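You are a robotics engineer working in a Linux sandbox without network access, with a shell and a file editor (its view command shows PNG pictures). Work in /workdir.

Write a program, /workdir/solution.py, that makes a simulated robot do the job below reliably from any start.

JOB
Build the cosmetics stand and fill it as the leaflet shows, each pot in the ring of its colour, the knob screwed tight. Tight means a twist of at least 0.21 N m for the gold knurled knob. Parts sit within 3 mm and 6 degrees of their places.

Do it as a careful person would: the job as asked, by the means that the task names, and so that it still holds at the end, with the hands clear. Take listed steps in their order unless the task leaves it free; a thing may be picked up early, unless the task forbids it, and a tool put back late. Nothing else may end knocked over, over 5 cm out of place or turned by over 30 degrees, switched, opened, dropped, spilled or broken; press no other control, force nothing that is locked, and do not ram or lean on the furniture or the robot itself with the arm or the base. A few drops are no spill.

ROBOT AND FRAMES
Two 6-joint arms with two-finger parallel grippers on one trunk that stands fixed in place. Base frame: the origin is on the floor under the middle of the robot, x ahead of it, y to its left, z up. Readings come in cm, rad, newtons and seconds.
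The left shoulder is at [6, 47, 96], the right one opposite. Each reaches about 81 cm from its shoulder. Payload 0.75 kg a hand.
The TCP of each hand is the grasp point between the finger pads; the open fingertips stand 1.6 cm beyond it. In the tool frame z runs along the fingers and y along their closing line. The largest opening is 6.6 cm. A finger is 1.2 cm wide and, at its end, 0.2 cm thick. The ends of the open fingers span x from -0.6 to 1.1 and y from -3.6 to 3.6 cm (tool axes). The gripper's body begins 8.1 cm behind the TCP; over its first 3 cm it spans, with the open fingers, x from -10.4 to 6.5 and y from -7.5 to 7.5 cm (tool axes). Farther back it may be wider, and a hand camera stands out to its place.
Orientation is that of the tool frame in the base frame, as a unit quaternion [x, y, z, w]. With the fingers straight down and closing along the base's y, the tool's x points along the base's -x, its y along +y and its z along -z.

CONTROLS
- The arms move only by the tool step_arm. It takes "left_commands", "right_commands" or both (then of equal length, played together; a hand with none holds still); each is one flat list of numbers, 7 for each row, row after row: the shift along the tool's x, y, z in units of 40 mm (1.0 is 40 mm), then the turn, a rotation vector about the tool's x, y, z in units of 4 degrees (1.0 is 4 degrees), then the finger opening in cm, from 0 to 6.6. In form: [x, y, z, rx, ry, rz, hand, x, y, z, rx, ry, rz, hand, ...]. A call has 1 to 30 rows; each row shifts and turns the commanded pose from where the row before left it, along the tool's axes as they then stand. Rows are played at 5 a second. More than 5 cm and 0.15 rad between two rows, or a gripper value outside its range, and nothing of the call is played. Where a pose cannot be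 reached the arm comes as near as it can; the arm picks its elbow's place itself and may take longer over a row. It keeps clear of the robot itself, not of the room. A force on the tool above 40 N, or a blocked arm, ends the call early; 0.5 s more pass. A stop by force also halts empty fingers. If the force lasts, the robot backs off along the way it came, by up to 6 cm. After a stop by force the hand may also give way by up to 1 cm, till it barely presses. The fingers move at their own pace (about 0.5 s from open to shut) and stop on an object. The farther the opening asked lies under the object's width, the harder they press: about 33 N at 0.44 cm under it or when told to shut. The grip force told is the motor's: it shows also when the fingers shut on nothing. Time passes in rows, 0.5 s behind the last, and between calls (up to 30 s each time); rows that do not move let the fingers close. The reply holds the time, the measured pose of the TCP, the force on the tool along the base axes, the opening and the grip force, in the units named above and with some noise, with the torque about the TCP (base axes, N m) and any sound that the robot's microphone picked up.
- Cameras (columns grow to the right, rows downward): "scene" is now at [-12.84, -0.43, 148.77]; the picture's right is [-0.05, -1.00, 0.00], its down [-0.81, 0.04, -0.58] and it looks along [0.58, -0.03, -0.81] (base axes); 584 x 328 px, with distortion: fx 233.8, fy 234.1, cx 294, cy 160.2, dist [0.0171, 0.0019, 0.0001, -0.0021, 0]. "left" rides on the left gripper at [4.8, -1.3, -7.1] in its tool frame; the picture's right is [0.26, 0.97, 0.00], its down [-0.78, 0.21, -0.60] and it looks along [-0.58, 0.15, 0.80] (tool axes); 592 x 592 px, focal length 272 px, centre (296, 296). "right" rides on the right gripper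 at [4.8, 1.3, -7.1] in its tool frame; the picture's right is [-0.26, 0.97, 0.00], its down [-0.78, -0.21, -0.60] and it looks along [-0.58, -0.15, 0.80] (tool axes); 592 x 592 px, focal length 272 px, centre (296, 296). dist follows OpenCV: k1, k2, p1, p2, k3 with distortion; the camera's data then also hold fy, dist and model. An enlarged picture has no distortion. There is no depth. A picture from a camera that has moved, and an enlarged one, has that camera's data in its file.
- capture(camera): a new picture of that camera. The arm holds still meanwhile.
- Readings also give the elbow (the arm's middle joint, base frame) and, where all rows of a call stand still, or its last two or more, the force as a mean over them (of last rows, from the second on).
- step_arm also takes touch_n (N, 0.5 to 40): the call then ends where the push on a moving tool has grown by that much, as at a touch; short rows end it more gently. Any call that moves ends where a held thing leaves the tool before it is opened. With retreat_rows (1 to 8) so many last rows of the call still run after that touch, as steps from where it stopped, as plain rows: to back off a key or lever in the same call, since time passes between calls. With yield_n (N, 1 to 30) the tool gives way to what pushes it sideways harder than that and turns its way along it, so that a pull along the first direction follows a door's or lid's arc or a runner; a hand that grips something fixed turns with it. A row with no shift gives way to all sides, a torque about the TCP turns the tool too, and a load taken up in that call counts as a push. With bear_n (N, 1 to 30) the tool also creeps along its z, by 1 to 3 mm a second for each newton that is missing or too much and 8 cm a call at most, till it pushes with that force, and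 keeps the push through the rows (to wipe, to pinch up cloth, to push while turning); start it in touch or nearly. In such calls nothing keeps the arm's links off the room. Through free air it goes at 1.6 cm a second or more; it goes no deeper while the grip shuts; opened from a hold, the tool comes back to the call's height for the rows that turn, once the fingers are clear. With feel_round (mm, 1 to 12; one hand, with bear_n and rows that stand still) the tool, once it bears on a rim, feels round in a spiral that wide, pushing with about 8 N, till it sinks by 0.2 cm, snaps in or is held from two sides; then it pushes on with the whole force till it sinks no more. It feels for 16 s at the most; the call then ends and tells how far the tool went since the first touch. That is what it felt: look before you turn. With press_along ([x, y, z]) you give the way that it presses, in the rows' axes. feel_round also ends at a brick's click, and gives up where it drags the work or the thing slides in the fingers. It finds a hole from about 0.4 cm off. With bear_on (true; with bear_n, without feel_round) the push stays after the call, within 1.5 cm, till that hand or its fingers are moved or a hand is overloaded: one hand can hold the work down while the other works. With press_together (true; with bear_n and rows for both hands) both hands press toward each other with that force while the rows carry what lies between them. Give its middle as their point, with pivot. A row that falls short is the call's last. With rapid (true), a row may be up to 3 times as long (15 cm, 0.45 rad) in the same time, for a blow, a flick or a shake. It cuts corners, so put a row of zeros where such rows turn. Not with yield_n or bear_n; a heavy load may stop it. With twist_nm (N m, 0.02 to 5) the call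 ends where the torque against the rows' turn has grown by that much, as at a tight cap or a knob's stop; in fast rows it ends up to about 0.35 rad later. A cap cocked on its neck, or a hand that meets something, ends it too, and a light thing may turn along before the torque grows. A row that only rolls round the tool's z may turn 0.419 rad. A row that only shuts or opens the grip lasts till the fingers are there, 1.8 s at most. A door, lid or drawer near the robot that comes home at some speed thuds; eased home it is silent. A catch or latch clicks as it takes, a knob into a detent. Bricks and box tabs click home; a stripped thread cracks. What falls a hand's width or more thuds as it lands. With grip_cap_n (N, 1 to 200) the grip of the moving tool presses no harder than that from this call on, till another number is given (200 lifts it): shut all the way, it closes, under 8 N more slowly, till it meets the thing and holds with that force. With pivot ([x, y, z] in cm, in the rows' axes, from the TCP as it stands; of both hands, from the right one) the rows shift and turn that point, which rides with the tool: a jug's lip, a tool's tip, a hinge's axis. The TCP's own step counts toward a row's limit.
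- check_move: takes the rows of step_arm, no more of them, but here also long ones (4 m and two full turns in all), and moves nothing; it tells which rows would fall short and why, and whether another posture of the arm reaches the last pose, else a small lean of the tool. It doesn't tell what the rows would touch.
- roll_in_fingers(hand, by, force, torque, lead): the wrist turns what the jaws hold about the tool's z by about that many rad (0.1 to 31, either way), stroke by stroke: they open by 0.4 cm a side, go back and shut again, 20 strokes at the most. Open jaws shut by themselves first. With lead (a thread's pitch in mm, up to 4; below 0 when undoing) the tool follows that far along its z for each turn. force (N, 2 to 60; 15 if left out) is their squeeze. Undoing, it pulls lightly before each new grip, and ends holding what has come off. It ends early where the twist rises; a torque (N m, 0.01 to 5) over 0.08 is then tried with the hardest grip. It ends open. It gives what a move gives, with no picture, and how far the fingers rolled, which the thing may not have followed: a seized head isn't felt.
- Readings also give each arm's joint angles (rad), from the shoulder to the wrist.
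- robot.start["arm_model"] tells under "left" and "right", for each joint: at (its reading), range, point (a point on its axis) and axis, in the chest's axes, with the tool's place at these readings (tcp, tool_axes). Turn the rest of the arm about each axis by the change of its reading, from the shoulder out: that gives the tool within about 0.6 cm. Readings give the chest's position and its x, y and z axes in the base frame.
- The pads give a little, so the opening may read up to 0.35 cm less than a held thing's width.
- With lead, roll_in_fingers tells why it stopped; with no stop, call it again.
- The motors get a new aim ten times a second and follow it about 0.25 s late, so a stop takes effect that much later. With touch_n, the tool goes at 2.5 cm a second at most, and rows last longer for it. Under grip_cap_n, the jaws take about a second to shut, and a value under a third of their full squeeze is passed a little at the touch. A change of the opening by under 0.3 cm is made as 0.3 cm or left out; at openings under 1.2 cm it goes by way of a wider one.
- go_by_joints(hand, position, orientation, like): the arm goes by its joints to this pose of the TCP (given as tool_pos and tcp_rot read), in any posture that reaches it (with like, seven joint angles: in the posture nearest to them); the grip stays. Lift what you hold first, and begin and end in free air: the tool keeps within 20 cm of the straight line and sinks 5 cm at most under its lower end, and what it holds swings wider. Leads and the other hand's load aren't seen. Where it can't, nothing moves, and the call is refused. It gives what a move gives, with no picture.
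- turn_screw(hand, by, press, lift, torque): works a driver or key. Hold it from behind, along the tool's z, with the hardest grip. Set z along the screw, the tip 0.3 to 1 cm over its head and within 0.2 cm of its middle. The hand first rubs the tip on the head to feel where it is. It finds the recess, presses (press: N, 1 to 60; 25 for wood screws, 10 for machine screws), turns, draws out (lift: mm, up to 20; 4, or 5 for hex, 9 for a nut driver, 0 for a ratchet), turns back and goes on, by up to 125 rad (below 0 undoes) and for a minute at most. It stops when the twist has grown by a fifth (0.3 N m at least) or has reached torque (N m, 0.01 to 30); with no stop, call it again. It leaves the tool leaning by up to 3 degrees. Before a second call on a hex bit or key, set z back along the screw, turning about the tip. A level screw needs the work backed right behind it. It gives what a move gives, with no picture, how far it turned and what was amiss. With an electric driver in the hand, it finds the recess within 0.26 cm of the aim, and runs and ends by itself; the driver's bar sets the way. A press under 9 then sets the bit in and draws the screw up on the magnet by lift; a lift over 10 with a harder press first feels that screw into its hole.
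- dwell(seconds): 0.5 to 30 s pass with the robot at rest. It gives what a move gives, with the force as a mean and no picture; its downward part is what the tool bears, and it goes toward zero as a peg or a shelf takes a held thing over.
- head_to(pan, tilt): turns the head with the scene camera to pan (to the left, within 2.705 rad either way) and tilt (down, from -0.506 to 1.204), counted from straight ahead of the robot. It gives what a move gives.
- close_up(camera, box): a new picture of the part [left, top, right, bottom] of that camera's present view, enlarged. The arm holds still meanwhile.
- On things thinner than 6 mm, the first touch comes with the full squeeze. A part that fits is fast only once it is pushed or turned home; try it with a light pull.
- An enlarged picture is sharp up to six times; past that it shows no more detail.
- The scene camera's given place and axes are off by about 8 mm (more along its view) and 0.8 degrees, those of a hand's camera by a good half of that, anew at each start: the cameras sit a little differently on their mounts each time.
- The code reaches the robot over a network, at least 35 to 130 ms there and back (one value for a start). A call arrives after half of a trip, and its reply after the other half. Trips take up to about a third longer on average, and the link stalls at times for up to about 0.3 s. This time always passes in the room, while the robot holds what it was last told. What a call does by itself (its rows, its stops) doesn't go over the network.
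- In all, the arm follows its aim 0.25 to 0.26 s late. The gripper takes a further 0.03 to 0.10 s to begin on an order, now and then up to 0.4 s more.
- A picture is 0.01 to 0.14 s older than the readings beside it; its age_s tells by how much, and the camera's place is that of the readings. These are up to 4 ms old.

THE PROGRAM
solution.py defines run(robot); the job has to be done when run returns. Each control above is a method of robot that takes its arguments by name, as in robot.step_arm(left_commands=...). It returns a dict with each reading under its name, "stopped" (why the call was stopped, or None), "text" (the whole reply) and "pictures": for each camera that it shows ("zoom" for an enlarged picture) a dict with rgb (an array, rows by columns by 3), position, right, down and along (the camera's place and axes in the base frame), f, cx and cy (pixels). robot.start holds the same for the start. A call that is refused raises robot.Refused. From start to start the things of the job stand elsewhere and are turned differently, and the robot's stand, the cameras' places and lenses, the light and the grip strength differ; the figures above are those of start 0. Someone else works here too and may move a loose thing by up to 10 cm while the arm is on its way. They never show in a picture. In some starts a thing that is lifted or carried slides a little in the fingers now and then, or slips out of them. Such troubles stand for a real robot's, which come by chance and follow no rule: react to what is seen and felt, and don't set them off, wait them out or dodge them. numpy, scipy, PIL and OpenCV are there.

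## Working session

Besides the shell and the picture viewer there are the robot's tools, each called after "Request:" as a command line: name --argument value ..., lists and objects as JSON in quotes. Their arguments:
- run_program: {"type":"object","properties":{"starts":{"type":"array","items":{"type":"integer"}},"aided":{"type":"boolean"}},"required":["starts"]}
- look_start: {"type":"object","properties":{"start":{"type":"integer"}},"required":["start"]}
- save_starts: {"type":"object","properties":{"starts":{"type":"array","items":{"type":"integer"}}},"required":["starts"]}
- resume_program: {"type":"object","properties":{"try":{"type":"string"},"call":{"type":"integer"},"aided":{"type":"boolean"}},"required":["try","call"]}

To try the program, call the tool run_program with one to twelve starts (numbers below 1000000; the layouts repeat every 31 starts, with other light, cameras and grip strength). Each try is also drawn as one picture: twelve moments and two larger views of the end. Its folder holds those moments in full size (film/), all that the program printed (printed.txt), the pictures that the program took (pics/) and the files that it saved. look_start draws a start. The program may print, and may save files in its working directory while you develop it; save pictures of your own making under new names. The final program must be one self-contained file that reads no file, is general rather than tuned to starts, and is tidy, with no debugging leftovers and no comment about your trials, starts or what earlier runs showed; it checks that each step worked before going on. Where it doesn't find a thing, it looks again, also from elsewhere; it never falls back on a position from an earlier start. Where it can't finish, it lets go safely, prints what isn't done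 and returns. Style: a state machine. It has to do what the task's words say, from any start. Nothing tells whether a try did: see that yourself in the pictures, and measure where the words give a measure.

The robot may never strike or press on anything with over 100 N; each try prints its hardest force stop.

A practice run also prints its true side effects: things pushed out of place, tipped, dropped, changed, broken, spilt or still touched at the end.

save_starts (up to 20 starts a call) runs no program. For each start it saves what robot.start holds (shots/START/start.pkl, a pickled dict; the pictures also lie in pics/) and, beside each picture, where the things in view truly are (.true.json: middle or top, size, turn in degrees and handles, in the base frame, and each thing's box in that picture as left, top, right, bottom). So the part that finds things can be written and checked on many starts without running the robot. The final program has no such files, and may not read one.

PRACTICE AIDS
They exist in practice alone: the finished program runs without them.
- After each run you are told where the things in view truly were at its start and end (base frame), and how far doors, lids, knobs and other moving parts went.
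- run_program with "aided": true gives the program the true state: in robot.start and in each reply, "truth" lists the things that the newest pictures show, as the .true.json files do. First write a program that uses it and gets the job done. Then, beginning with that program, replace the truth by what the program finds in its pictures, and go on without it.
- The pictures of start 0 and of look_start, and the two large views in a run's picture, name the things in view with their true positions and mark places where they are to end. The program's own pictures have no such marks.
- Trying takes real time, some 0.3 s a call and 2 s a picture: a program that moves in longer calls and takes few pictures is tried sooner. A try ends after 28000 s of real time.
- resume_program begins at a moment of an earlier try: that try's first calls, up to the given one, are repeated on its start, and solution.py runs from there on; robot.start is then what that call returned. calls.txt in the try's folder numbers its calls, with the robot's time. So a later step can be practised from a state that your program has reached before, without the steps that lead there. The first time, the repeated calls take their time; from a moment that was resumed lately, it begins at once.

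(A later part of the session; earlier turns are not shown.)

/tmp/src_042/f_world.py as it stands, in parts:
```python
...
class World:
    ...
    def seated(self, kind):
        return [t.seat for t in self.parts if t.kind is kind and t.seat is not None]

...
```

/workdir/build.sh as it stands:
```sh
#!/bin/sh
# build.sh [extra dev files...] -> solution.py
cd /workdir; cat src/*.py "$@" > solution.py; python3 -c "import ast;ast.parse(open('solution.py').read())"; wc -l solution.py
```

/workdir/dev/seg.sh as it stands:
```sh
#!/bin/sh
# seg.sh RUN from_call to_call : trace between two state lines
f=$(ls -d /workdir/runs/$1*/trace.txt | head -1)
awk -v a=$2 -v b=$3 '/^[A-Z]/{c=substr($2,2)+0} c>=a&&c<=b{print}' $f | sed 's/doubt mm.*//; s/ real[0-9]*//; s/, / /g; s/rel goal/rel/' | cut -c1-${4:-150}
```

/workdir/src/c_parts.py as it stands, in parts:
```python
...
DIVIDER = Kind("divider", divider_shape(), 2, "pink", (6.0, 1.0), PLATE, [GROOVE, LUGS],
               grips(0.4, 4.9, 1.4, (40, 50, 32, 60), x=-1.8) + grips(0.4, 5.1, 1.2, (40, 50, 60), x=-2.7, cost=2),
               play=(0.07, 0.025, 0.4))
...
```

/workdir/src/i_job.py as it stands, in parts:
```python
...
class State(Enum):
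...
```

```bash
cd /workdir; sed -n 341,700p src/i_job.py; cat dev/hooks.py
```

```text
                return
            arm.glide(-UP * 0.4, step=0.3)
            if before - arm.pose[2, 3] < 0.15 and before < height + 0.8:
                return

    def pick(self):
        visit, arm, thing = self.move.pick, self.arm, self.thing
        known, lying = inverse(thing.pose) @ visit.place, lean_of(thing.pose) > 1
        self.approach(visit)
        view = arm.look(apply(thing.pose, thing.kind.outline), 2.0)
        doubt = spread(0.6, 0.1 if thing.kind is DIVIDER else 0.4, 2, 5 if thing.kind.folds or lying else 0)
        fit = self.sight(arm, [view], thing, thing.pose, doubt)
        if fit.match < self.SEEN:
            self.doubt(thing)
            thing.pose = Finder(self.world, arm.look(), [arm.screen()]).find(thing, self.SEEN + 0.1)
            if thing.pose is None:
                raise Trouble(f"the {thing.kind.name} is not where it was")
            self.way_out, self.setbacks = None, self.setbacks + 1
            return State.CHOOSE
        distance, angle = apart(thing.pose, fit.pose)
        thing.pose = fit.pose
        if distance > 1.2 or angle > 9 * DEG:
            self.way_out, self.setbacks = None, self.setbacks + 1
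            return State.CHOOSE
        visit.place = thing.pose @ known
        self.grasp(visit)
        self.way_out = shift(z=visit.rise) @ arm.pose
        if thing.kind is KNOB and self.move.onto_stand and apart(self.held, self.goal())[0] < 1.2:
            return State.SCREW
        arm.draw(UP * visit.rise)
        self.way_out = None
        self.check_grip()
        return State.CARRY

    def carry(self):
        self.go(self.arm, self.arm.posture(self.move.put.above))
        self.way_out = self.move.put.above
        self.check_grip()
        return State.LINE_UP if self.move.onto_stand else State.SET_DOWN

    def sight_held(self, views, doubt):
        """The pose of the part in the hand; it may have slid far between the fingers.

        A divider is seen edge-on, so it is taken to lie flat on the pads, and to slide straight down unless it slides far.
        """
        arm, thing, flat = self.arm, self.thing, self.thing.kind is DIVIDER
        known = arm.pose @ (flat_on_pads(self.hold) if flat else self.hold)

        def in_hand(place, turn):
            aside, tilt = (0.08, 0.6) if flat else (place, turn)
            return np.kron(np.eye(2), arm.pose[:3, :3]) * (place, aside, place, tilt * DEG, turn * DEG, tilt * DEG)

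        fit = self.sight(arm, views, thing, known, in_hand(doubt, 12 * doubt))
        if fit.match < self.SEEN + 0.13:
            pads = arm.pose @ shift(z=0.8)
            for x, z, turn in product((-0.8, 0, 0.8), (-0.8, 0, 0.8, 1.6), (-0.25, 0, 0.25)):
                other = self.sight(arm, views, thing, pads @ pose(rot_y(turn), (x, 0, z)) @ inverse(pads) @ known, in_hand(0.25, 4))
                if other.match > fit.match + 0.05 and other.count > 0.5 * fit.count:
                    fit = other
        if fit.match < self.SEEN:
            raise Trouble(f"the {thing.kind.name} is not to be seen in the hand")
        if flat:
            sunk = self.sight(arm, views, thing, known, np.c_[in_hand(0, 0), spread(0, doubt)[:, 2]])
            distance, angle = apart(sunk.pose @ shift(z=3), fit.pose @ shift(z=3))
            if distance < 0.45 and angle < 2.5 * DEG:
                return sunk.pose
        return fit.pose

    def measure(self, doubt):
        """Finds how the part lies in the hand, and where the stand is."""
        arm, thing = self.arm, self.thing
        points = apply(self.held, thing.kind.outline)
        views = [arm.look(), arm.look(np.r_[points, points - UP * 2], 0.5)]
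        thing.pose = self.sight_held(views, doubt)
        self.hold = inverse(arm.pose) @ thing.pose
        if self.move.onto_stand:
            self.sight_stand(arm, views, spread(2 * doubt, 0.1, 0.2, 12 * doubt))
            for host in self.world.parts:
                if (host.kind, thing.kind) in ((COLUMN, DIVIDER), (TRAY, LIPSTICK)):
                    square = host.kind.turned_like(shift(z=host.kind.level), host.seat)
                    self.sight_seat(arm, views, host, square, spread(0.05, 0, 0, 2.5))

    def sight_seat(self, arm, views, thing, seat, doubt):
        """Puts a part on the stand, as near to a seat as the views show it."""
        foot = self.world.foot.pose
        thing.seat, thing.pose = None, foot @ seat
        fit = self.sight(arm, views, thing, thing.pose, doubt)
        found = inverse(foot) @ fit.pose if fit.match > self.SEEN else seat
        thing.seat = upright(found, seat[2, 3])
        return fit

    def seat(self):
        """The seat that the held part is to take, in the foot's frame."""
        wanted = inverse(self.world.foot.pose) @ self.move.put.place
        return min(self.world.seats(self.thing.kind), key=lambda seat: apart(seat, wanted)[0])

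    def goal(self):
        """The pose that the held part is to take."""
        place = self.world.foot.pose @ self.seat() if self.move.onto_stand else self.move.put.place
        return self.thing.kind.turned_like(place, self.held)

    def height(self):
        """How far the held part is over its goal."""
        return (self.held - self.goal())[2, 3]

    def lead(self, guide):
        """A frame in the held part where it enters a guide, and that frame's goal."""
        goal = self.goal()
        frame = inverse(goal) @ self.world.foot.pose @ self.seat() @ shift(guide.x) if guide.x else np.eye(4)
        return frame, goal @ frame @ shift(guide.room)

    def lower(self, height, step, guide=None):
        """Takes the held part down to a height over its goal, in line with a guide, and tells whether it gets there."""
        lag = 0.0
        while self.height() > height + 0.1 and lag < 0.75:
            before, aside = self.height(), np.zeros(3)
            down = before - height + 0.05
            if guide and down > 0.6:
                frame, goal = self.lead(guide)
                down, aside = down / np.ceil(down / 1.6), (goal - self.held @ frame)[:3, 3] * (0.8, 0.8, 0)
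            self.arm.sidle(aside, down, step)
            lag += 0.95 * down - (before - self.height())
        return self.height() < height + 0.2

    def sink(self, height, step, guide=None):
        """Lowers the held part likewise; where it catches, the hand feels round for the way on."""
        while not self.lower(height, step, guide):
            caught = self.height()
            self.arm.feel(3, 4)
            if self.height() > caught - 0.15:
                return False
        return True

    def hover(self):
        """A frame in the held part, and its place over the first guide.

        A touch from below springs the hand outward and forward, so the place lies a little the other way.
        """
        arm, kind = self.arm, self.thing.kind
        frame, goal = self.lead(kind.guides[0])
        spring = (0.04 * unit((arm.pose - arm.base)[:3, 3]) + 0.1 * arm.pose[:3, 2]) * (1, 1, 0)
        return frame, shift(*UP * (kind.depth + 0.7) - spring) @ goal

    def line_up(self):
        """Holds the part squarely over its first guide, unless it has come to lie otherwise in the hand."""
        play = self.thing.kind.play
        self.measure(0.3)
        for room in (1.4, 1.9, 1.9):
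            distance, angle = apart(self.hold, inverse(self.move.put.grip.tool))
            if distance > 0.6 or angle > 5 * DEG:
                return State.REPLAN
            frame, place = self.hover()
            self.arm.settle(self.hold @ frame, place, play)
            self.measure(0.1)
            frame, place = self.hover()
            miss = inverse(place) @ self.held @ frame
            if norm(miss[:3, 3] / play) < room and lean_of(miss) < 1.5 * DEG:
                break
        return State.INSERT

    def enter(self, guide):
        """Lowers the held part into a guide, and tells whether it is seen in it."""
        kind = self.thing.kind
        top = guide.top - kind.level
        inside = max(top - 1.1, kind.drop + 0.1)
        if not ((guide is kind.guides[0] or self.sink(top + 0.4, 1.0, guide)) and self.sink(inside, 0.3)):
            return False
        self.measure(0.15)
        ends = np.array([(other.x, 0, 0) for other in kind.guides])
        misses = apply(inverse(self.goal()) @ self.held, ends) - ends
        in_line = (np.abs(misses[:, :2]) < (0.7, 0.4)).all() and apart(self.held, self.goal())[1] < 7 * DEG
        return in_line and self.height() < inside + 0.3

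    def insert(self):
        """Takes the part through its guides to its seat; where it sticks, it is drawn out for another attempt."""
        kind = self.thing.kind
        if all(map(self.enter, kind.guides)) and self.sink(kind.drop + 0.5, 1.0, kind.guides[-1]) and self.sink(kind.drop, 0.3):
            return State.SCREW if kind is KNOB else State.RELEASE
        self.arm.draw(UP * max(kind.depth + 1.2 - self.height(), 1.0))
        self.check_grip()
        self.attempts += 1
        if self.attempts % 3 == 0:
            raise Trouble(f"the {kind.name} does not go in")
        return State.LINE_UP

    def replan(self):
        """Finds a goal for the part as it lies in the hand: its seat, or else a place on the mat."""
        move, self.way_out = self.move, None
        self.thing.pose = self.held
        grip = Grip(inverse(self.hold), move.pick.grip.width, 0.0)
        may_seat = self.thing.failures[move.pick.grip] < 2 and self.setbacks <= self.PATIENCE
        self.move = self.planner.from_hand(move, grip, may_seat) or move
        if self.move is move:
            raise Trouble(f"there is no place for the {self.thing.kind.name}")
        return State.CARRY

    def set_down(self):
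        with suppress(Trouble):
            self.measure(0.3)
        self.arm.settle(self.hold, shift(z=1.0) @ self.goal(), (0.5, 0.5, 0.4), rounds=3)
        self.lower(-0.05, 0.4)
        return State.RELEASE

    def regrip(self, angle):
        """Lets the knob go, turns the wrist back to an angle, sees how high the knob is and grips it again."""
        arm, knob, grip = self.arm, self.thing, self.move.put.grip
        height = self.height()
        knob.pose, self.hold = self.held, None
        arm.grip(Arm.OPEN)
        arm.roll(angle)
        views = [arm.look(), arm.look(apply(knob.pose, KNOB.outline), 1.5)]
        self.sight_stand(arm, views, spread(0.3, 0.1, 0.2, 2))
        knob.pose = self.world.foot.pose @ shift(z=KNOB.level + height)
        fit = self.sight(arm, views, knob, knob.pose, spread(0.03, 0.15))
        if fit.match < self.SEEN + 0.1:
            fit = best_of([fit, self.sight(arm, views, knob, knob.pose, spread(0.2, 0.3, 2, 0))])
        if fit.match < self.SEEN:
            raise Trouble("the knob is not to be seen on the post")
        knob.pose = fit.pose
        off = (knob.pose @ grip.tool - arm.pose)[:3, 3]
        if norm(off) > 1.4:
            raise Trouble("the hand has left the knob's middle")
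        if norm(off[:2]) > 0.25:
            arm.settle(np.eye(4), shift(*off) @ arm.pose, (0.15, 0.15, 0.25), rounds=3)
        elif abs(off[2]) > 0.2:
            arm.glide(UP * off[2], step=0.3)
        self.hold = inverse(arm.pose) @ knob.pose
        arm.grip(0.0)
        self.check_grip()

    def screw(self):
        """Turns the knob down by one stroke of the wrist: pressed on till the thread has it, slowly near its seat."""
        arm, before, seated = self.arm, self.height(), False
        if before > KNOB.drop - 0.15:
            arm.roll(Arm.STROKE, 0.25, twist_nm=0.2, bear_n=4)
            arm.glide(UP * 0.5 * Arm.SLACK)
        elif before > 0.2:
            arm.roll(Arm.STROKE, twist_nm=0.2)
        else:
            seated = not arm.roll(Arm.STROKE, 0.09, twist_nm=0.12)
        self.regrip(0.0 if seated else -Arm.STROKE)
        self.setbacks += before - self.height() < 0.02
        return State.TIGHTEN if seated else State.SCREW

    def tighten(self):
        """Turns the seated knob on in small steps, till two readings show that it is well over tight."""
        twists = [0.0]
        for angle in np.arange(1, 26) * 0.04:
            self.arm.roll(angle, 0.021)
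            twists = sorted([*twists, self.arm.twist])
            if twists[-2] > 1.5 * self.TIGHT:
                break
        if twists[-2] < 1.2 * self.TIGHT:
            raise Trouble("the knob does not get tight")
        return State.RELEASE

    def release(self):
        """Lets the part go, and looks whether it stays where it should."""
        arm, thing, onto_stand = self.arm, self.thing, self.move.onto_stand
        seat, thing.pose = onto_stand and self.seat(), self.goal()
        self.let_go(self.move.put)
        views = [arm.look(), arm.look(apply(thing.pose, thing.kind.outline), 1.0)]
        if onto_stand:
            self.sight_stand(arm, views, spread(0.3, 0.1, 0.2, 1.5))
        yaw = 4 * bool(thing.kind.folds)
        loose = self.sight(arm, views, thing, thing.pose, spread(0.3, 0.3, 3, yaw))
        if onto_stand:
            misses = [self.sight(arm, views, thing, self.world.foot.pose @ seat @ miss, spread(0.08, 0.04, 0.5, 1))
                      for miss in thing.kind.misses]
            fit = self.sight_seat(arm, views, thing, seat, spread(0.15, 0.04, 0.5, yaw))
            distance, angle = apart(seat, thing.seat)
            best = fit.match > max(self.SEEN, 0.78 * loose.match, *(miss.match for miss in misses))
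            if best and distance < 0.27 and angle < 5 * DEG:
                thing.seat, self.setbacks = thing.seat if thing.kind in (COLUMN, TRAY) else seat, 0
                return State.SURVEY
            loose = best_of([loose, *misses])
        thing.seat, thing.pose = None, loose.pose if loose.match > self.SEEN else None
        if onto_stand or thing.pose is None:
            raise Trouble(f"the {thing.kind.name} is not in its place")
        return State.SURVEY

    # ---- when a step has not worked

    def recover(self):
        """Gets the working hand clear, with the part if it still has it."""
        for arm in self.arms:
            arm.call("dwell", seconds=0.5)
        if not self.calibrated:
            return State.STOW
        if self.failed in (State.HAUL, State.PUSH, State.PICK, State.CARRY, State.LINE_UP, State.INSERT, State.RELEASE):
            self.thing.failures[self.move.pick.grip] += 1
        if self.hold is not None and self.thing is self.world.foot:
            if not self.has_slipped:
                self.bring_down((self.world.foot.pose @ self.move.pick.grip.tool)[2, 3])
            self.let_go(self.move.put)
        elif self.hold is not None and self.failed in (State.SCREW, State.TIGHTEN):
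            self.thing.pose, self.hold = self.held, None
        elif self.hold is not None and self.has_slipped:
            if self.failed is State.INSERT:
                return State.RELEASE
            self.hold = self.thing.pose = None
        if self.way_out is not None:
            way_out, self.way_out = self.way_out, None
            if self.hold is None:
                self.arm.grip(self.move.pick.opening)
            self.arm.glide((way_out - self.arm.pose)[:3, 3] + UP * Arm.SLACK, step=1.0)
        return State.SURVEY

    def give_up(self):
        """Lets what is still in a hand down till it stands, before the hand opens."""
        if self.hold is not None:
            with suppress(Trouble):
                self.arm.glide(UP * (TABLE - self.arm.pose[2, 3]), touch_n=6)
            self.arm.grip(min(self.arm.width + 1.5, Arm.OPEN))
            self.hold = None
            self.arm.glide(UP * 15)
        self.park()

    def finish(self):
        self.park()


def run(robot):
    Job(robot).run()


# ---- dev hooks: tracing, snapshots, resume
import pickle, os, time, sys
_T0=time.time()
class Proxy:
    def __init__(s,robot,n=0): s.r=robot; s.n=n; s.start=robot.start; s.Refused=robot.Refused; s.last=dict(robot.start); s.last.setdefault('time',-1)
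    def __getattr__(s,k):
        def f(**a):
            s.n+=1; r=getattr(s.r,k)(**a); s.last=r if 'time' in r else s.last; return r
        return f
_KINDS=[FOOT]+[k for st in LEAFLET for k in st]
def _key(o):
    for i,k in enumerate(_KINDS):
        if o is k: return ('kind',i)
        if o is k.shape: return ('shape',i)
        if type(o) is Grip and o in PUSHES: return ('push',PUSHES.index(o))
        if type(o) is Grip:
            for j,g in enumerate(k.grips):
                if o is g: return ('grip',i,j)
class _P(pickle.Pickler):
    def persistent_id(s,o):
        if type(o) is Proxy: return ('robot',)
        if type(o) in (Kind,Shape,Grip): return _key(o)
        if isinstance(o,type) and o.__module__==Job.__module__: return ('cls',o.__name__)
class _U(pickle.Unpickler):
    def persistent_load(s,p):
        if p[0]=='robot': return s.robot
        if p[0]=='cls': return globals()[p[1]]
        if p[0]=='push': return PUSHES[p[1]]
        k=_KINDS[p[1]]
        return k if p[0]=='kind' else k.shape if p[0]=='shape' else k.grips[min(p[2],len(k.grips)-1)]
_log=open('trace.txt','w') if os.getcwd().startswith('/workdir/runs') else None
def T(*a):
    if _log: print(*a,file=_log,flush=True)
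def _r(x,n=2): return np.round(np.asarray(x,float),n).tolist()
def _desc(m):
    t=round(180-lean_of(m.pick.grip.tool)/DEG)
    if m.thing.kind is FOOT: return 'HAUL %s%d to (%.0f,%.0f) %+.0f'%(m.pick.arm.side[0],t,*m.put.place[:2,3],wrap(yaw_of(m.put.place)-yaw_of(m.pick.place))/DEG)
    return '%s%s %s%d cost %.1f from %s lean %d'%('' if m.onto_stand else 'ASIDE ',m.thing.kind.name,m.pick.arm.side[0],t,m.cost,_r(m.pick.place[:3,3],1),lean_of(m.pick.place)/DEG)
_n=[0]
def _wrap_fit(name):
    orig=getattr(Job,name)
    def f(self,arm,views,*a,**k):
        th=a[0] if name=='sight' else self.world.foot; before=a[1] if name=='sight' else th.pose
        bodies=[(th.kind.shape,np.eye(4))] if name=='sight' else self.world.stand()
        others=(self.world.screens([th]) if name=='sight' else [(t.kind.shape,t.pose) for t in self.world.loose if t.pose is not None])+[arm.screen()]
        fit=None
        try:
            fit=orig(self,arm,views,*a,**k); return fit
        finally:
            _n[0]+=1; P=fit.pose if fit else before; st=step_between(before,P,apply(before,th.kind.middle))
            T('   fit%03d'%_n[0],th.kind.name,'m%.2f n%d'%(fit.match,fit.count) if fit else 'FAILED','moved',_r(st[:3]),_r(st[3:]/DEG,1),'doubt mm',_r(fit.doubt[:3]*10) if fit else '')
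            os.makedirs('fits',exist_ok=True)
            with open('fits/%03d.pk'%_n[0],'wb') as o:
                _P(o).dump(dict(views=[(cv2.imencode('.png',v.rgb)[1],v.f,v.centre,v.pose,arm.pose) for v in views],name=th.kind.name,bodies=bodies,others=others[:-1] and [(s,p) for s,p in others if _key(s)],width=arm.width,side=arm.side,before=before,pose=P,match=fit and fit.match))
    setattr(Job,name,f)
_wrap_fit('sight'); _wrap_fit('sight_stand')
_settle=Arm.settle
def settle(self,frame,target,play,*a,**k):
    n=self.robot.n; r=_settle(self,frame,target,play,*a,**k); m=inverse(target)@self.pose@frame
    T('   settle',r,'rounds',self.robot.n-n,'miss',_r(m[:3,3]),_r(vector_of(m[:3,:3])/DEG,1)); return r
Arm.settle=settle
_job=[None]
_glide=Arm.glide
def glide(self,*m,**k):
    a=self.pose; _glide(self,*m,**k); j=_job[0]; ex=''
    if j.hold is not None and j.move.onto_stand:
        d=inverse(j.goal())@j.held; ex='rel goal %s %s'%(_r(d[:3,3]),_r(vector_of(d[:3,:3])/DEG,1))
    T('   glide c%d'%self.robot.n,_r(sum(m)),'got',_r((self.pose-a)[:3,3]),'F',_r(self.robot.last[self.side+'_wrist_force'],0),'w',self.width,ex)
Arm.glide=glide
_swing=Arm.swing
def swing(self,q):
    a=self.pose; m=apart(self.aim,self.read_pose); t=self.robot.last['time']
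    try: _swing(self,q)
    finally: T('   swing c%d'%self.robot.n,'off %.1f cm %.1f deg'%(m[0],m[1]/DEG),'got',_r((self.pose-a)[:3,3]),'dt %.1f'%(self.robot.last['time']-t))
Arm.swing=swing
_steer=Arm.steer
def steer(self,t,**k):
    a=self.joints
    try: _steer(self,t,**k)
    finally: T('   steer c%d'%self.robot.n,'miss',_r((self.pose-t)[:3,3]),_r(vector_of((inverse(t)@self.pose)[:3,:3])/DEG,1),'dq',_r(self.joints-a,3),'F',_r(self.robot.last[self.side+'_wrist_force'],0))
Arm.steer=steer
_feel=Arm.feel
def feel(self,*a):
    try: _feel(self,*a)
    finally:
        j=_job[0]; d=inverse(j.goal())@j.held; t=self.robot.last['text']
        T('   feel c%d t%.0f'%(self.robot.n,self.robot.last['time']),'rel goal %s %s'%(_r(d[:3,3]),_r(vector_of(d[:3,:3])/DEG,1)),'F',_r(self.robot.last[self.side+'_wrist_force'],0),t.split('time:')[0].replace(chr(10),' ')[:400],'|',t.split(chr(10))[-1][:300])
Arm.feel=feel
_roll=Arm.roll
def roll(self,a,*p,**k):
    r=_roll(self,a,*p,**k); j=_job[0]
    T('   roll c%d t%.0f'%(self.robot.n,self.robot.last['time']),_r(a),k,r,'q',_r(self.joints[5]),'twist',_r(self.twist),'F',_r(self.robot.last[self.side+'_wrist_force'],0),'h',_r(j.height()) if j.hold is not None else '',self.robot.last['stopped'] or '', *[v for k,v in self.robot.last.items() if 'sound' in k or 'hear' in k]); return r
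Arm.roll=roll
_grip=Arm.grip
def grip(self,o,**k):
    a=self.pose; _grip(self,o,**k); T('   grip',o,'->',self.width,self.robot.last[self.side+'_grip_force'],'tool moved',_r((self.pose-a)[:3,3]))
Arm.grip=grip
def _wrap_state(st):
    name=st.name.lower(); orig=getattr(Job,name)
    def f(self):
        if self._depth: return orig(self)
        os.makedirs('snap',exist_ok=True)
        with open('snap/%04d_%s.pk'%(self.robot.n,st.name),'wb') as o:
            hw=self.head and self.head.whole
            if hw: hw._gaps=None; hw.tone=hw.slope=hw.facing=None
            _P(o).dump(dict(vars(self)))
        T('%s c%d t%.0f real%.0f'%(st.name,self.robot.n,self.robot.last['time'],time.time()-_T0),_desc(self.move) if name in('pick','haul','push') else '')
        if OPT.get('stop') and OPT['stop'](self,st): return None
        self._depth=1
        try: return orig(self)
        except Trouble as e:
            T('  TROUBLE',e); raise
        finally: self._depth=0
    setattr(Job,name,f)
Job._depth=0
for _s in State: _wrap_state(_s)
OPT={}
if os.path.exists('/workdir/dev/opt.py'): exec(open('/workdir/dev/opt.py').read())
def run(robot):
    px=Proxy(robot)
    if robot.start.get('time',9)>0.5:
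        f=OPT['resume']; px.n=int(os.path.basename(f)[:4]); u=_U(open(f,'rb')); u.robot=px; d=u.load()
        job=Job.__new__(Job); vars(job).update(dict(calibrated=True,failed=None,setbacks=0,guide=0,attempts=0)); vars(job).update(d); vars(job.world).setdefault('mirages',[]); job._depth=0; _job[0]=job
        for t in job.world.parts+[job.world.foot]: vars(t).setdefault('failures',Counter())
        for a in job.arms: vars(a).setdefault('waist_way',1)
        T('resumed',f,'time',px.last['time'])
        for a in job.arms: a.take_readings(robot.start) if a.side+'_tool_pos' in robot.start else None
        if OPT.get('patch'): OPT['patch'](job)
        job.run(State[OPT.get('state') or os.path.basename(f)[5:-3]])
    else:
        job=_job[0]=Job(px); job.run()
    T('END c%d t%.0f real%.0f'%(px.n,px.last['time'],time.time()-_T0))
```

```bash
cd /workdir; ls runs/042_start23/snap | sed -n 40,90p | tr '\n' ' '; echo; cat dev/tr.sh dev/sg.sh; dev/tr.sh 042_start23 'PICK|LINE_UP|INSERT|RELEASE|TROUBLE' | sed -n 18,50p
```

```text
0270_CHOOSE.pk 0270_PICK.pk 0280_CARRY.pk 0281_LINE_UP.pk 0294_INSERT.pk 0297_RELEASE.pk 0301_SURVEY.pk 0308_CHOOSE.pk 0308_PICK.pk 0317_CARRY.pk 0318_SET_DOWN.pk 0324_RELEASE.pk 0328_SURVEY.pk 0335_CHOOSE.pk 0335_PICK.pk 0345_CARRY.pk 0346_SET_DOWN.pk 0350_RELEASE.pk 0354_SURVEY.pk 0361_CHOOSE.pk 0361_PICK.pk 0372_CARRY.pk 0373_LINE_UP.pk 0384_INSERT.pk 0388_RELEASE.pk 0392_SURVEY.pk 0399_CHOOSE.pk 0399_PICK.pk 0409_CARRY.pk 0410_SET_DOWN.pk 0414_RELEASE.pk 0418_SURVEY.pk 0425_CHOOSE.pk 0425_PICK.pk 0435_CARRY.pk 0437_LINE_UP.pk 0448_INSERT.pk 0451_RELEASE.pk 0455_SURVEY.pk 0462_CHOOSE.pk 0462_PICK.pk 0472_CARRY.pk 0473_LINE_UP.pk 0475_CARRY.pk 0475_REPLAN.pk 0476_LINE_UP.pk 0501_INSERT.pk 0510_LINE_UP.pk 0533_INSERT.pk 0542_LINE_UP.pk 0568_INSERT.pk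 
#!/bin/sh
# tr.sh RUN [pattern]: short trace
f=$(ls -d /workdir/runs/$1*/trace.txt | head -1); grep -E "${2:-^PICK|^HAUL|^PUSH|TROUBLE|^END|^REPLAN|^SEARCH}" $f | cut -c1-170
#!/bin/sh
# sg.sh RUN from to : compact trace
/workdir/dev/seg.sh $1 $2 $3 400 | grep -v "^CHOOSE\|^SURVEY" | sed -E 's/^ +//; s/ moved//; s/glide //; s/-0\.0([] ])/0\1/g; s/([[ ])0\.0([] ])/\10\2/g; s/([[ -])0\./\1./g; s/\.0([] ])/\1/g; s/ w [0-9.]+//; s/ n[0-9]+//; s/rounds //; s/ miss//' | cut -c1-${4:-120}
PICK c308 t438 real536 ASIDE green pot r90 cost 4.8 from [23.8, -26.3, 76.0] lean 90
RELEASE c324 t470 real565 
PICK c335 t478 real583 ASIDE green pot r75 cost 4.6 from [50.6, -34.9, 77.1] lean 91
RELEASE c350 t504 real609 
PICK c361 t512 real621 green pot r62 cost 9.3 from [50.6, -34.8, 77.0] lean 90
LINE_UP c373 t537 real644 
INSERT c384 t547 real659 
RELEASE c388 t552 real668 
PICK c399 t563 real686 ASIDE yellow pot l110 cost 5.1 from [49.1, 19.2, 77.0] lean 89
RELEASE c414 t589 real711 
PICK c425 t596 real725 yellow pot l55 cost 8.3 from [49.2, 16.4, 77.0] lean 89
LINE_UP c437 t622 real749 
INSERT c448 t632 real767 
RELEASE c451 t635 real775 
PICK c462 t648 real793 divider r40 cost 2.0 from [49.9, -15.0, 75.0] lean 0
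LINE_UP c473 t670 real821 
LINE_UP c476 t673 real827 
INSERT c501 t703 real875 
LINE_UP c510 t738 real967 
INSERT c533 t766 real1007 
LINE_UP c542 t797 real1075 
INSERT c568 t832 real1125 
RELEASE c578 t845 real1148 
PICK c589 t859 real1173 divider r32 cost 2.3 from [49.9, -27.0, 75.0] lean 0
LINE_UP c600 t878 real1190 
INSERT c614 t894 real1213 
RELEASE c622 t904 real1239 
PICK c659 t957 real1320 divider r32 cost 2.4 from [49.9, -19.0, 75.0] lean 0
LINE_UP c670 t978 real1340 
INSERT c685 t995 real1364 
RELEASE c693 t1004 real1388 
PICK c704 t1013 real1402 ASIDE lipstick r45 cost 2.9 from [38.7, -20.2, 75.0] lean 0
RELEASE c722 t1046 real1430 
```

```bash
cd /workdir; cat > dev/opt.py <<'E'
OPT=dict(resume='/workdir/runs/042_start23/snap/0473_LINE_UP.pk', stop=lambda j,s: s is State.CHOOSE and len(j.world.seated(DIVIDER))>=2)
E
./build.sh dev/hooks.py; head -5 runs/042_start23/calls.txt | cut -c1-150; sed -n 472,475p runs/042_start23/calls.txt | cut -c1-150
```

```text
2732 solution.py
1 1.0 s go_by_joints
2 2.6 s go_by_joints
3 4.2 s dwell
4 4.3 s capture
5 5.4 s dwell
472 663.7 s step_arm
473 670.1 s step_arm
474 670.2 s capture
475 670.3 s close_up
```

Request:
resume_program --try "042_start23" --call 473

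```text
start 23: the program ran to its end; ended at 761 s after 83 calls; force stops 0; side effects: none; picture: runs/043_start23/film.png
truly, at the start (base frame, cm): cream stand foot middle [43.6, 0.1, 85.3], turned -87.0 degrees; grooved cream column middle [32.1, 19.8, 78.5], turned 58.0 degrees; small green pot middle [23.5, -25.5, 76.0], turned 87.0 degrees; pink divider middle [51.6, -14.1, 78.0], turned 0.0 degrees; red lipstick middle [48.8, -37.3, 78.6], turned -4.0 degrees; small blue pot middle [42.6, -28.6, 77.1], turned -91.0 degrees; pink divider middle [51.6, -18.1, 78.0], turned 0.0 degrees; red lipstick middle [40.4, -19.4, 78.6], turned -121.0 degrees; small yellow pot middle [23.2, -4.5, 76.0], turned 91.0 degrees; pink divider middle [51.6, -22.1, 78.0], turned 0.0 degrees; red lipstick middle [51.3, -41.7, 77.6], turned 48.0 degrees; small purple pot middle [39.3, -37.3, 77.1], turned 47.0 degrees; pink divider middle [51.6, -26.1, 78.0], turned 0.0 degrees; red lipstick middle [36.1, -44.0, 77.6], turned -28.0 degrees; cream lipstick tray middle [53.8, 34.8, 76.3], turned -49.0 degrees; gold spacer middle [23.8, 11.7, 77.3], turned 150.0 degrees
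truly, at the end (base frame, cm): cream stand foot middle [34.3, 1.8, 85.3], turned -144.0 degrees; grooved cream column middle [34.3, 1.9, 79.5], turned -54.0 degrees; small green pot middle [33.5, -3.8, 78.1], turned -26.0 degrees; pink divider middle [37.4, -2.3, 79.0], turned 126.0 degrees; red lipstick middle [48.8, -37.3, 78.6], turned -4.0 degrees; small blue pot middle [39.9, 0.9, 78.1], turned -144.0 degrees; pink divider middle [51.6, -18.1, 78.0], turned 0.0 degrees; red lipstick middle [40.4, -19.3, 78.6], turned -121.0 degrees; small yellow pot middle [35.2, 7.5, 78.1], turned 132.0 degrees; pink divider middle [51.6, -22.1, 78.0], turned 0.0 degrees; red lipstick middle [51.3, -41.7, 77.6], turned 48.0 degrees; small purple pot middle [28.7, 2.7, 78.1], turned -83.0 degrees; pink divider middle [30.2, -1.2, 79.0], turned 37.0 degrees; red lipstick middle [36.1, -44.0, 77.6], turned -28.0 degrees; cream lipstick tray middle [53.8, 34.8, 76.3], turned -49.0 degrees; gold spacer middle [23.8, 11.7, 77.3], turned 150.0 degrees
not done: 2 x divider, 1 x tray, 4 x lipstick, 1 x spacer, 1 x dish, 1 x washer, 1 x knob
```

```bash
cd /workdir; cat runs/043_start23/trace.txt | sed -E 's/^ +//; s/ moved//; s/glide //; s/-0\.0([] ])/0\1/g; s/([[ ])0\.0([] ])/\10\2/g; s/([[ -])0\./\1./g; s/\.0([] ])/\1/g; s/ w [0-9.]+//; s/ n[0-9]+//; s/rounds //; s/ miss//; s/ doubt mm.*//' | cut -c1-130 | head -90
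```

```text
resumed /workdir/runs/042_start23/snap/0473_LINE_UP.pk time 670.1
LINE_UP c473 t670 real599 
fit001 divider m0.69 [-.06, .17, .07] [-1.2, -.2, -.2]
fit002 divider m0.62 [.02, .02, .1] [-.3, .5, -.3]
fit003 foot m0.69 [-.18, -.08, -.05] [.1, .1, 0]
fit004 column m0.87 [.03, -.02, 0] [-.0, -.0, -.2]
settle True 4 [.01, -.02, -.08] [.3, -.1, -.3]
fit005 divider m0.79 [-.03, .11, .02] [.2, .6, -.1]
fit006 divider m0.72 [.03, .02, 0] [-.2, .3, -.1]
fit007 foot m0.72 [-.02, -.01, 0] [.0, .1, 0]
fit008 column m0.86 [.02, -.03, 0] [-.0, -.0, -.6]
INSERT c481 t677 real611 
c482 [.0, .0, -1.8] got [.03, .1, -1.6] F [-1.0, -1.0, 4] rel goal [-.04, -.01, 6.04] [-.9, .2, -.3]
c483 [.0, .0, -.19] got [.02, .02, -.08] F [2.0, 1.0, 4] rel goal [-.03, -.05, 5.96] [-1.0, .2, -.4]
fit009 divider m0.79 [-.04, .12, .02] [.2, .6, 0]
fit010 divider m0.71 [.02, .02, .05] [-.2, .2, 0]
fit011 foot m0.71 [-.0, .03, .01] [-.0, .1, 0]
fit012 column m0.75 [.0, -.0, 0] [-.0, -.0, -1.4]
c486 [-.08, .14, -1.54] got [.03, .12, -1.62] F [3.0, 2.0, 3] rel goal [.07, -.07, 4.43] [-1.0, .1, -.4]
c487 [-.09, .06, -1.49] got [.01, -.02, -1.5] F [3.0, 1.0, 4] rel goal [.04, -.07, 2.92] [-1.0, .2, -.5]
c488 [-.1, .08, -1.48] got [-.02, .04, -1.53] F [2.0, -1.0, 4] rel goal [.09, -.08, 1.39] [-1.0, .2, -.6]
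c489 [.0, .0, -1.34] got [.03, .03, -1.34] F [1.0, -.0, 4] rel goal [.09, -.13, .05] [-1.0, .2, -.6]
fit013 divider m0.82 [-.06, .14, -.02] [-.7, .2, .1]
fit014 divider m0.75 [.02, .01, .05] [-.3, .4, 0]
fit015 foot m0.68 [.0, -.03, .02] [-.1, .0, .1]
fit016 column m0.65 [.02, .03, 0] [.0, -.0, .7]
RELEASE c491 t687 real634 
grip 2 -> 1.98 0 tool [-.09, .19, -.1]
c493 [2.48, -3.72, 6.09] got [1.89, -3.91, 4.35] F [-1.0, 1.0, -7] 
fit017 foot m0.70 [.02, .01, -.03] [.1, -.0, -.1]
fit018 divider m0.87 [-.13, .25, -.14] [.2, .5, 0]
fit019 divider m0.33 [.08, .04, -.01] [-.1, .1, .6]
fit020 divider m0.28 [-.11, -.06, -.01] [.1, -.3, -1.4]
fit021 divider m0.48 [.04, .02, -.01] [.1, .0, .1]
fit022 divider m0.68 [-.14, -.04, .01] [-.1, -.1, 1.7]
fit023 divider m0.85 [-.05, .1, -.01] [-.1, .0, .1]
SURVEY c495 t692 real642 
swing c496 off 2.5 cm 2.5 deg got [.14, .03, .08] dt 2.2
CHOOSE c503 t699 real649 
PICK c503 t699 real649 divider r32 cost 2.4 from [49.9, -27.0, 75] lean 0
fit024 divider m0.81 [-.37, -.04, -.05] [-.1, -.3, .6]
settle True 2 [-.02, -.08, .02] [.2, .1, -.1]
c508 [1.35, .07, -2.2] got [1.31, .06, -2.23] F [-7.0, -4.0, 4] 
c509 [.36, .01, -.48] got [.39, .03, -.48] F [-6.0, -4.0, 4] 
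c510 [.13, -.03, -.26] got [.13, -.0, -.22] F [-7.0, -4.0, 5] 
grip 0 -> .29 33.2 tool [.06, -.02, 0]
c512 [.0, .0, 4.6] got [-.17, .05, 3.3] F [-1.0, .0, -8] rel goal [2.37, -32.38, 2.24] [-.7, .9, -35.3]
c513 [.0, .0, 1.3] got [.06, .01, 1.27] F [-.0, -1.0, -8] rel goal [2.41, -32.42, 3.51] [-.8, .9, -35.3]
CARRY c513 t715 real664 
swing c514 off 2.2 cm 2.5 deg got [.01, -.02, .04] dt .9
LINE_UP c515 t719 real669 
fit025 divider m0.67 [.18, .08, .07] [.2, .2, .1]
fit026 divider m0.62 [.02, -.02, .09] [.2, .1, -.1]
fit027 foot m0.73 [-.01, .03, .03] [-.1, -.1, 0]
fit028 column m0.88 [-.0, .01, 0] [-.0, -.0, -1]
settle False 6 [-.15, -.16, .09] [.2, .0, .1]
fit029 divider m0.69 [.02, -.02, .01] [.2, .1, -.1]
fit030 divider m0.69 [.02, -.03, 0] [.2, .1, -.1]
fit031 foot m0.73 [-.01, -.02, 0] [.0, -.0, 0]
fit032 column m0.81 [-.01, .01, 0] [-.0, -.0, -1.3]
settle False 6 [-.09, -.11, .01] [.2, -.0, -.1]
fit033 divider m0.73 [.02, -.03, 0] [.2, .1, -.1]
fit034 divider m0.74 [.02, -.03, -.01] [.2, .1, -.1]
fit035 foot m0.73 [.01, .02, .01] [-.0, .0, 0]
fit036 column m0.81 [-.01, .01, 0] [-.0, -.0, -1.5]
settle True 1 [-.01, .02, .08] [.1, .0, -.1]
fit037 divider m0.69 [.03, -.02, 0] [.3, .0, -.1]
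fit038 divider m0.69 [.02, -.02, 0] [.2, .1, -.1]
fit039 foot m0.73 [-.01, -.03, -.02] [.0, .0, 0]
fit040 column m0.83 [-.02, .02, 0] [-.0, -.0, -1]
INSERT c536 t742 real703 
c537 [.0, .0, -1.95] got [-.03, -.03, -1.86] F [.0, 1.0, 4] rel goal [-.15, -.0, 5.94] [-.1, -.0, 0]
fit041 divider m0.81 [.18, .08, -.02] [.4, -.0, .1]
fit042 divider m0.70 [.02, -.02, 0] [.2, .1, -.1]
fit043 foot m0.73 [-.01, .01, 0] [-.0, .0, 0]
fit044 column m0.77 [.0, .01, 0] [-.0, -.0, -1.7]
c540 [.4, .06, -1.51] got [.22, .14, -1.53] F [.0, .0, 4] rel goal [.1, -.01, 4.42] [-.2, -.0, .2]
c541 [.05, .06, -1.49] got [.02, .02, -1.43] F [-1.0, 1.0, 5] rel goal [.13, .01, 2.99] [-.1, -.1, .1]
c542 [.04, .03, -1.55] got [.04, -.07, -1.57] F [-1.0, 2.0, 3] rel goal [.14, -.08, 1.42] [-.2, -.1, .2]
c543 [.0, .0, -1.37] got [.01, .02, -1.34] F [-1.0, 1.0, 5] rel goal [.15, -.06, .08] [-.1, -.0, .2]
fit045 divider m0.78 [.13, .05, .04] [-.2, .8, 0]
fit046 divider m0.70 [.01, -.02, .06] [.1, .1, 0]
fit047 foot m0.72 [-.0, .01, 0] [.0, .2, .1]
fit048 column m0.53 [-.0, .01, 0] [-.0, -.0, -.2]
RELEASE c545 t752 real724 
grip 2 -> 1.98 .1 tool [.04, -.05, -.03]
c547 [-3.01, -2.15, 6.64] got [-2.67, -2.24, 5.74] F [4.0, 11.0, -5] 
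fit049 foot m0.73 [.01, .01, .01] [-.0, -.0, -.1]
fit050 divider m0.92 [.37, .25, -.13] [.4, -.4, .4]
fit051 divider m0.33 [.04, -.08, 0] [.1, .1, .7]
```

```bash
cd /workdir; echo 'OPT={}' > dev/opt.py; ./build.sh dev/hooks.py; cp -r src /tmp/src_044
```

```text
2732 solution.py
```

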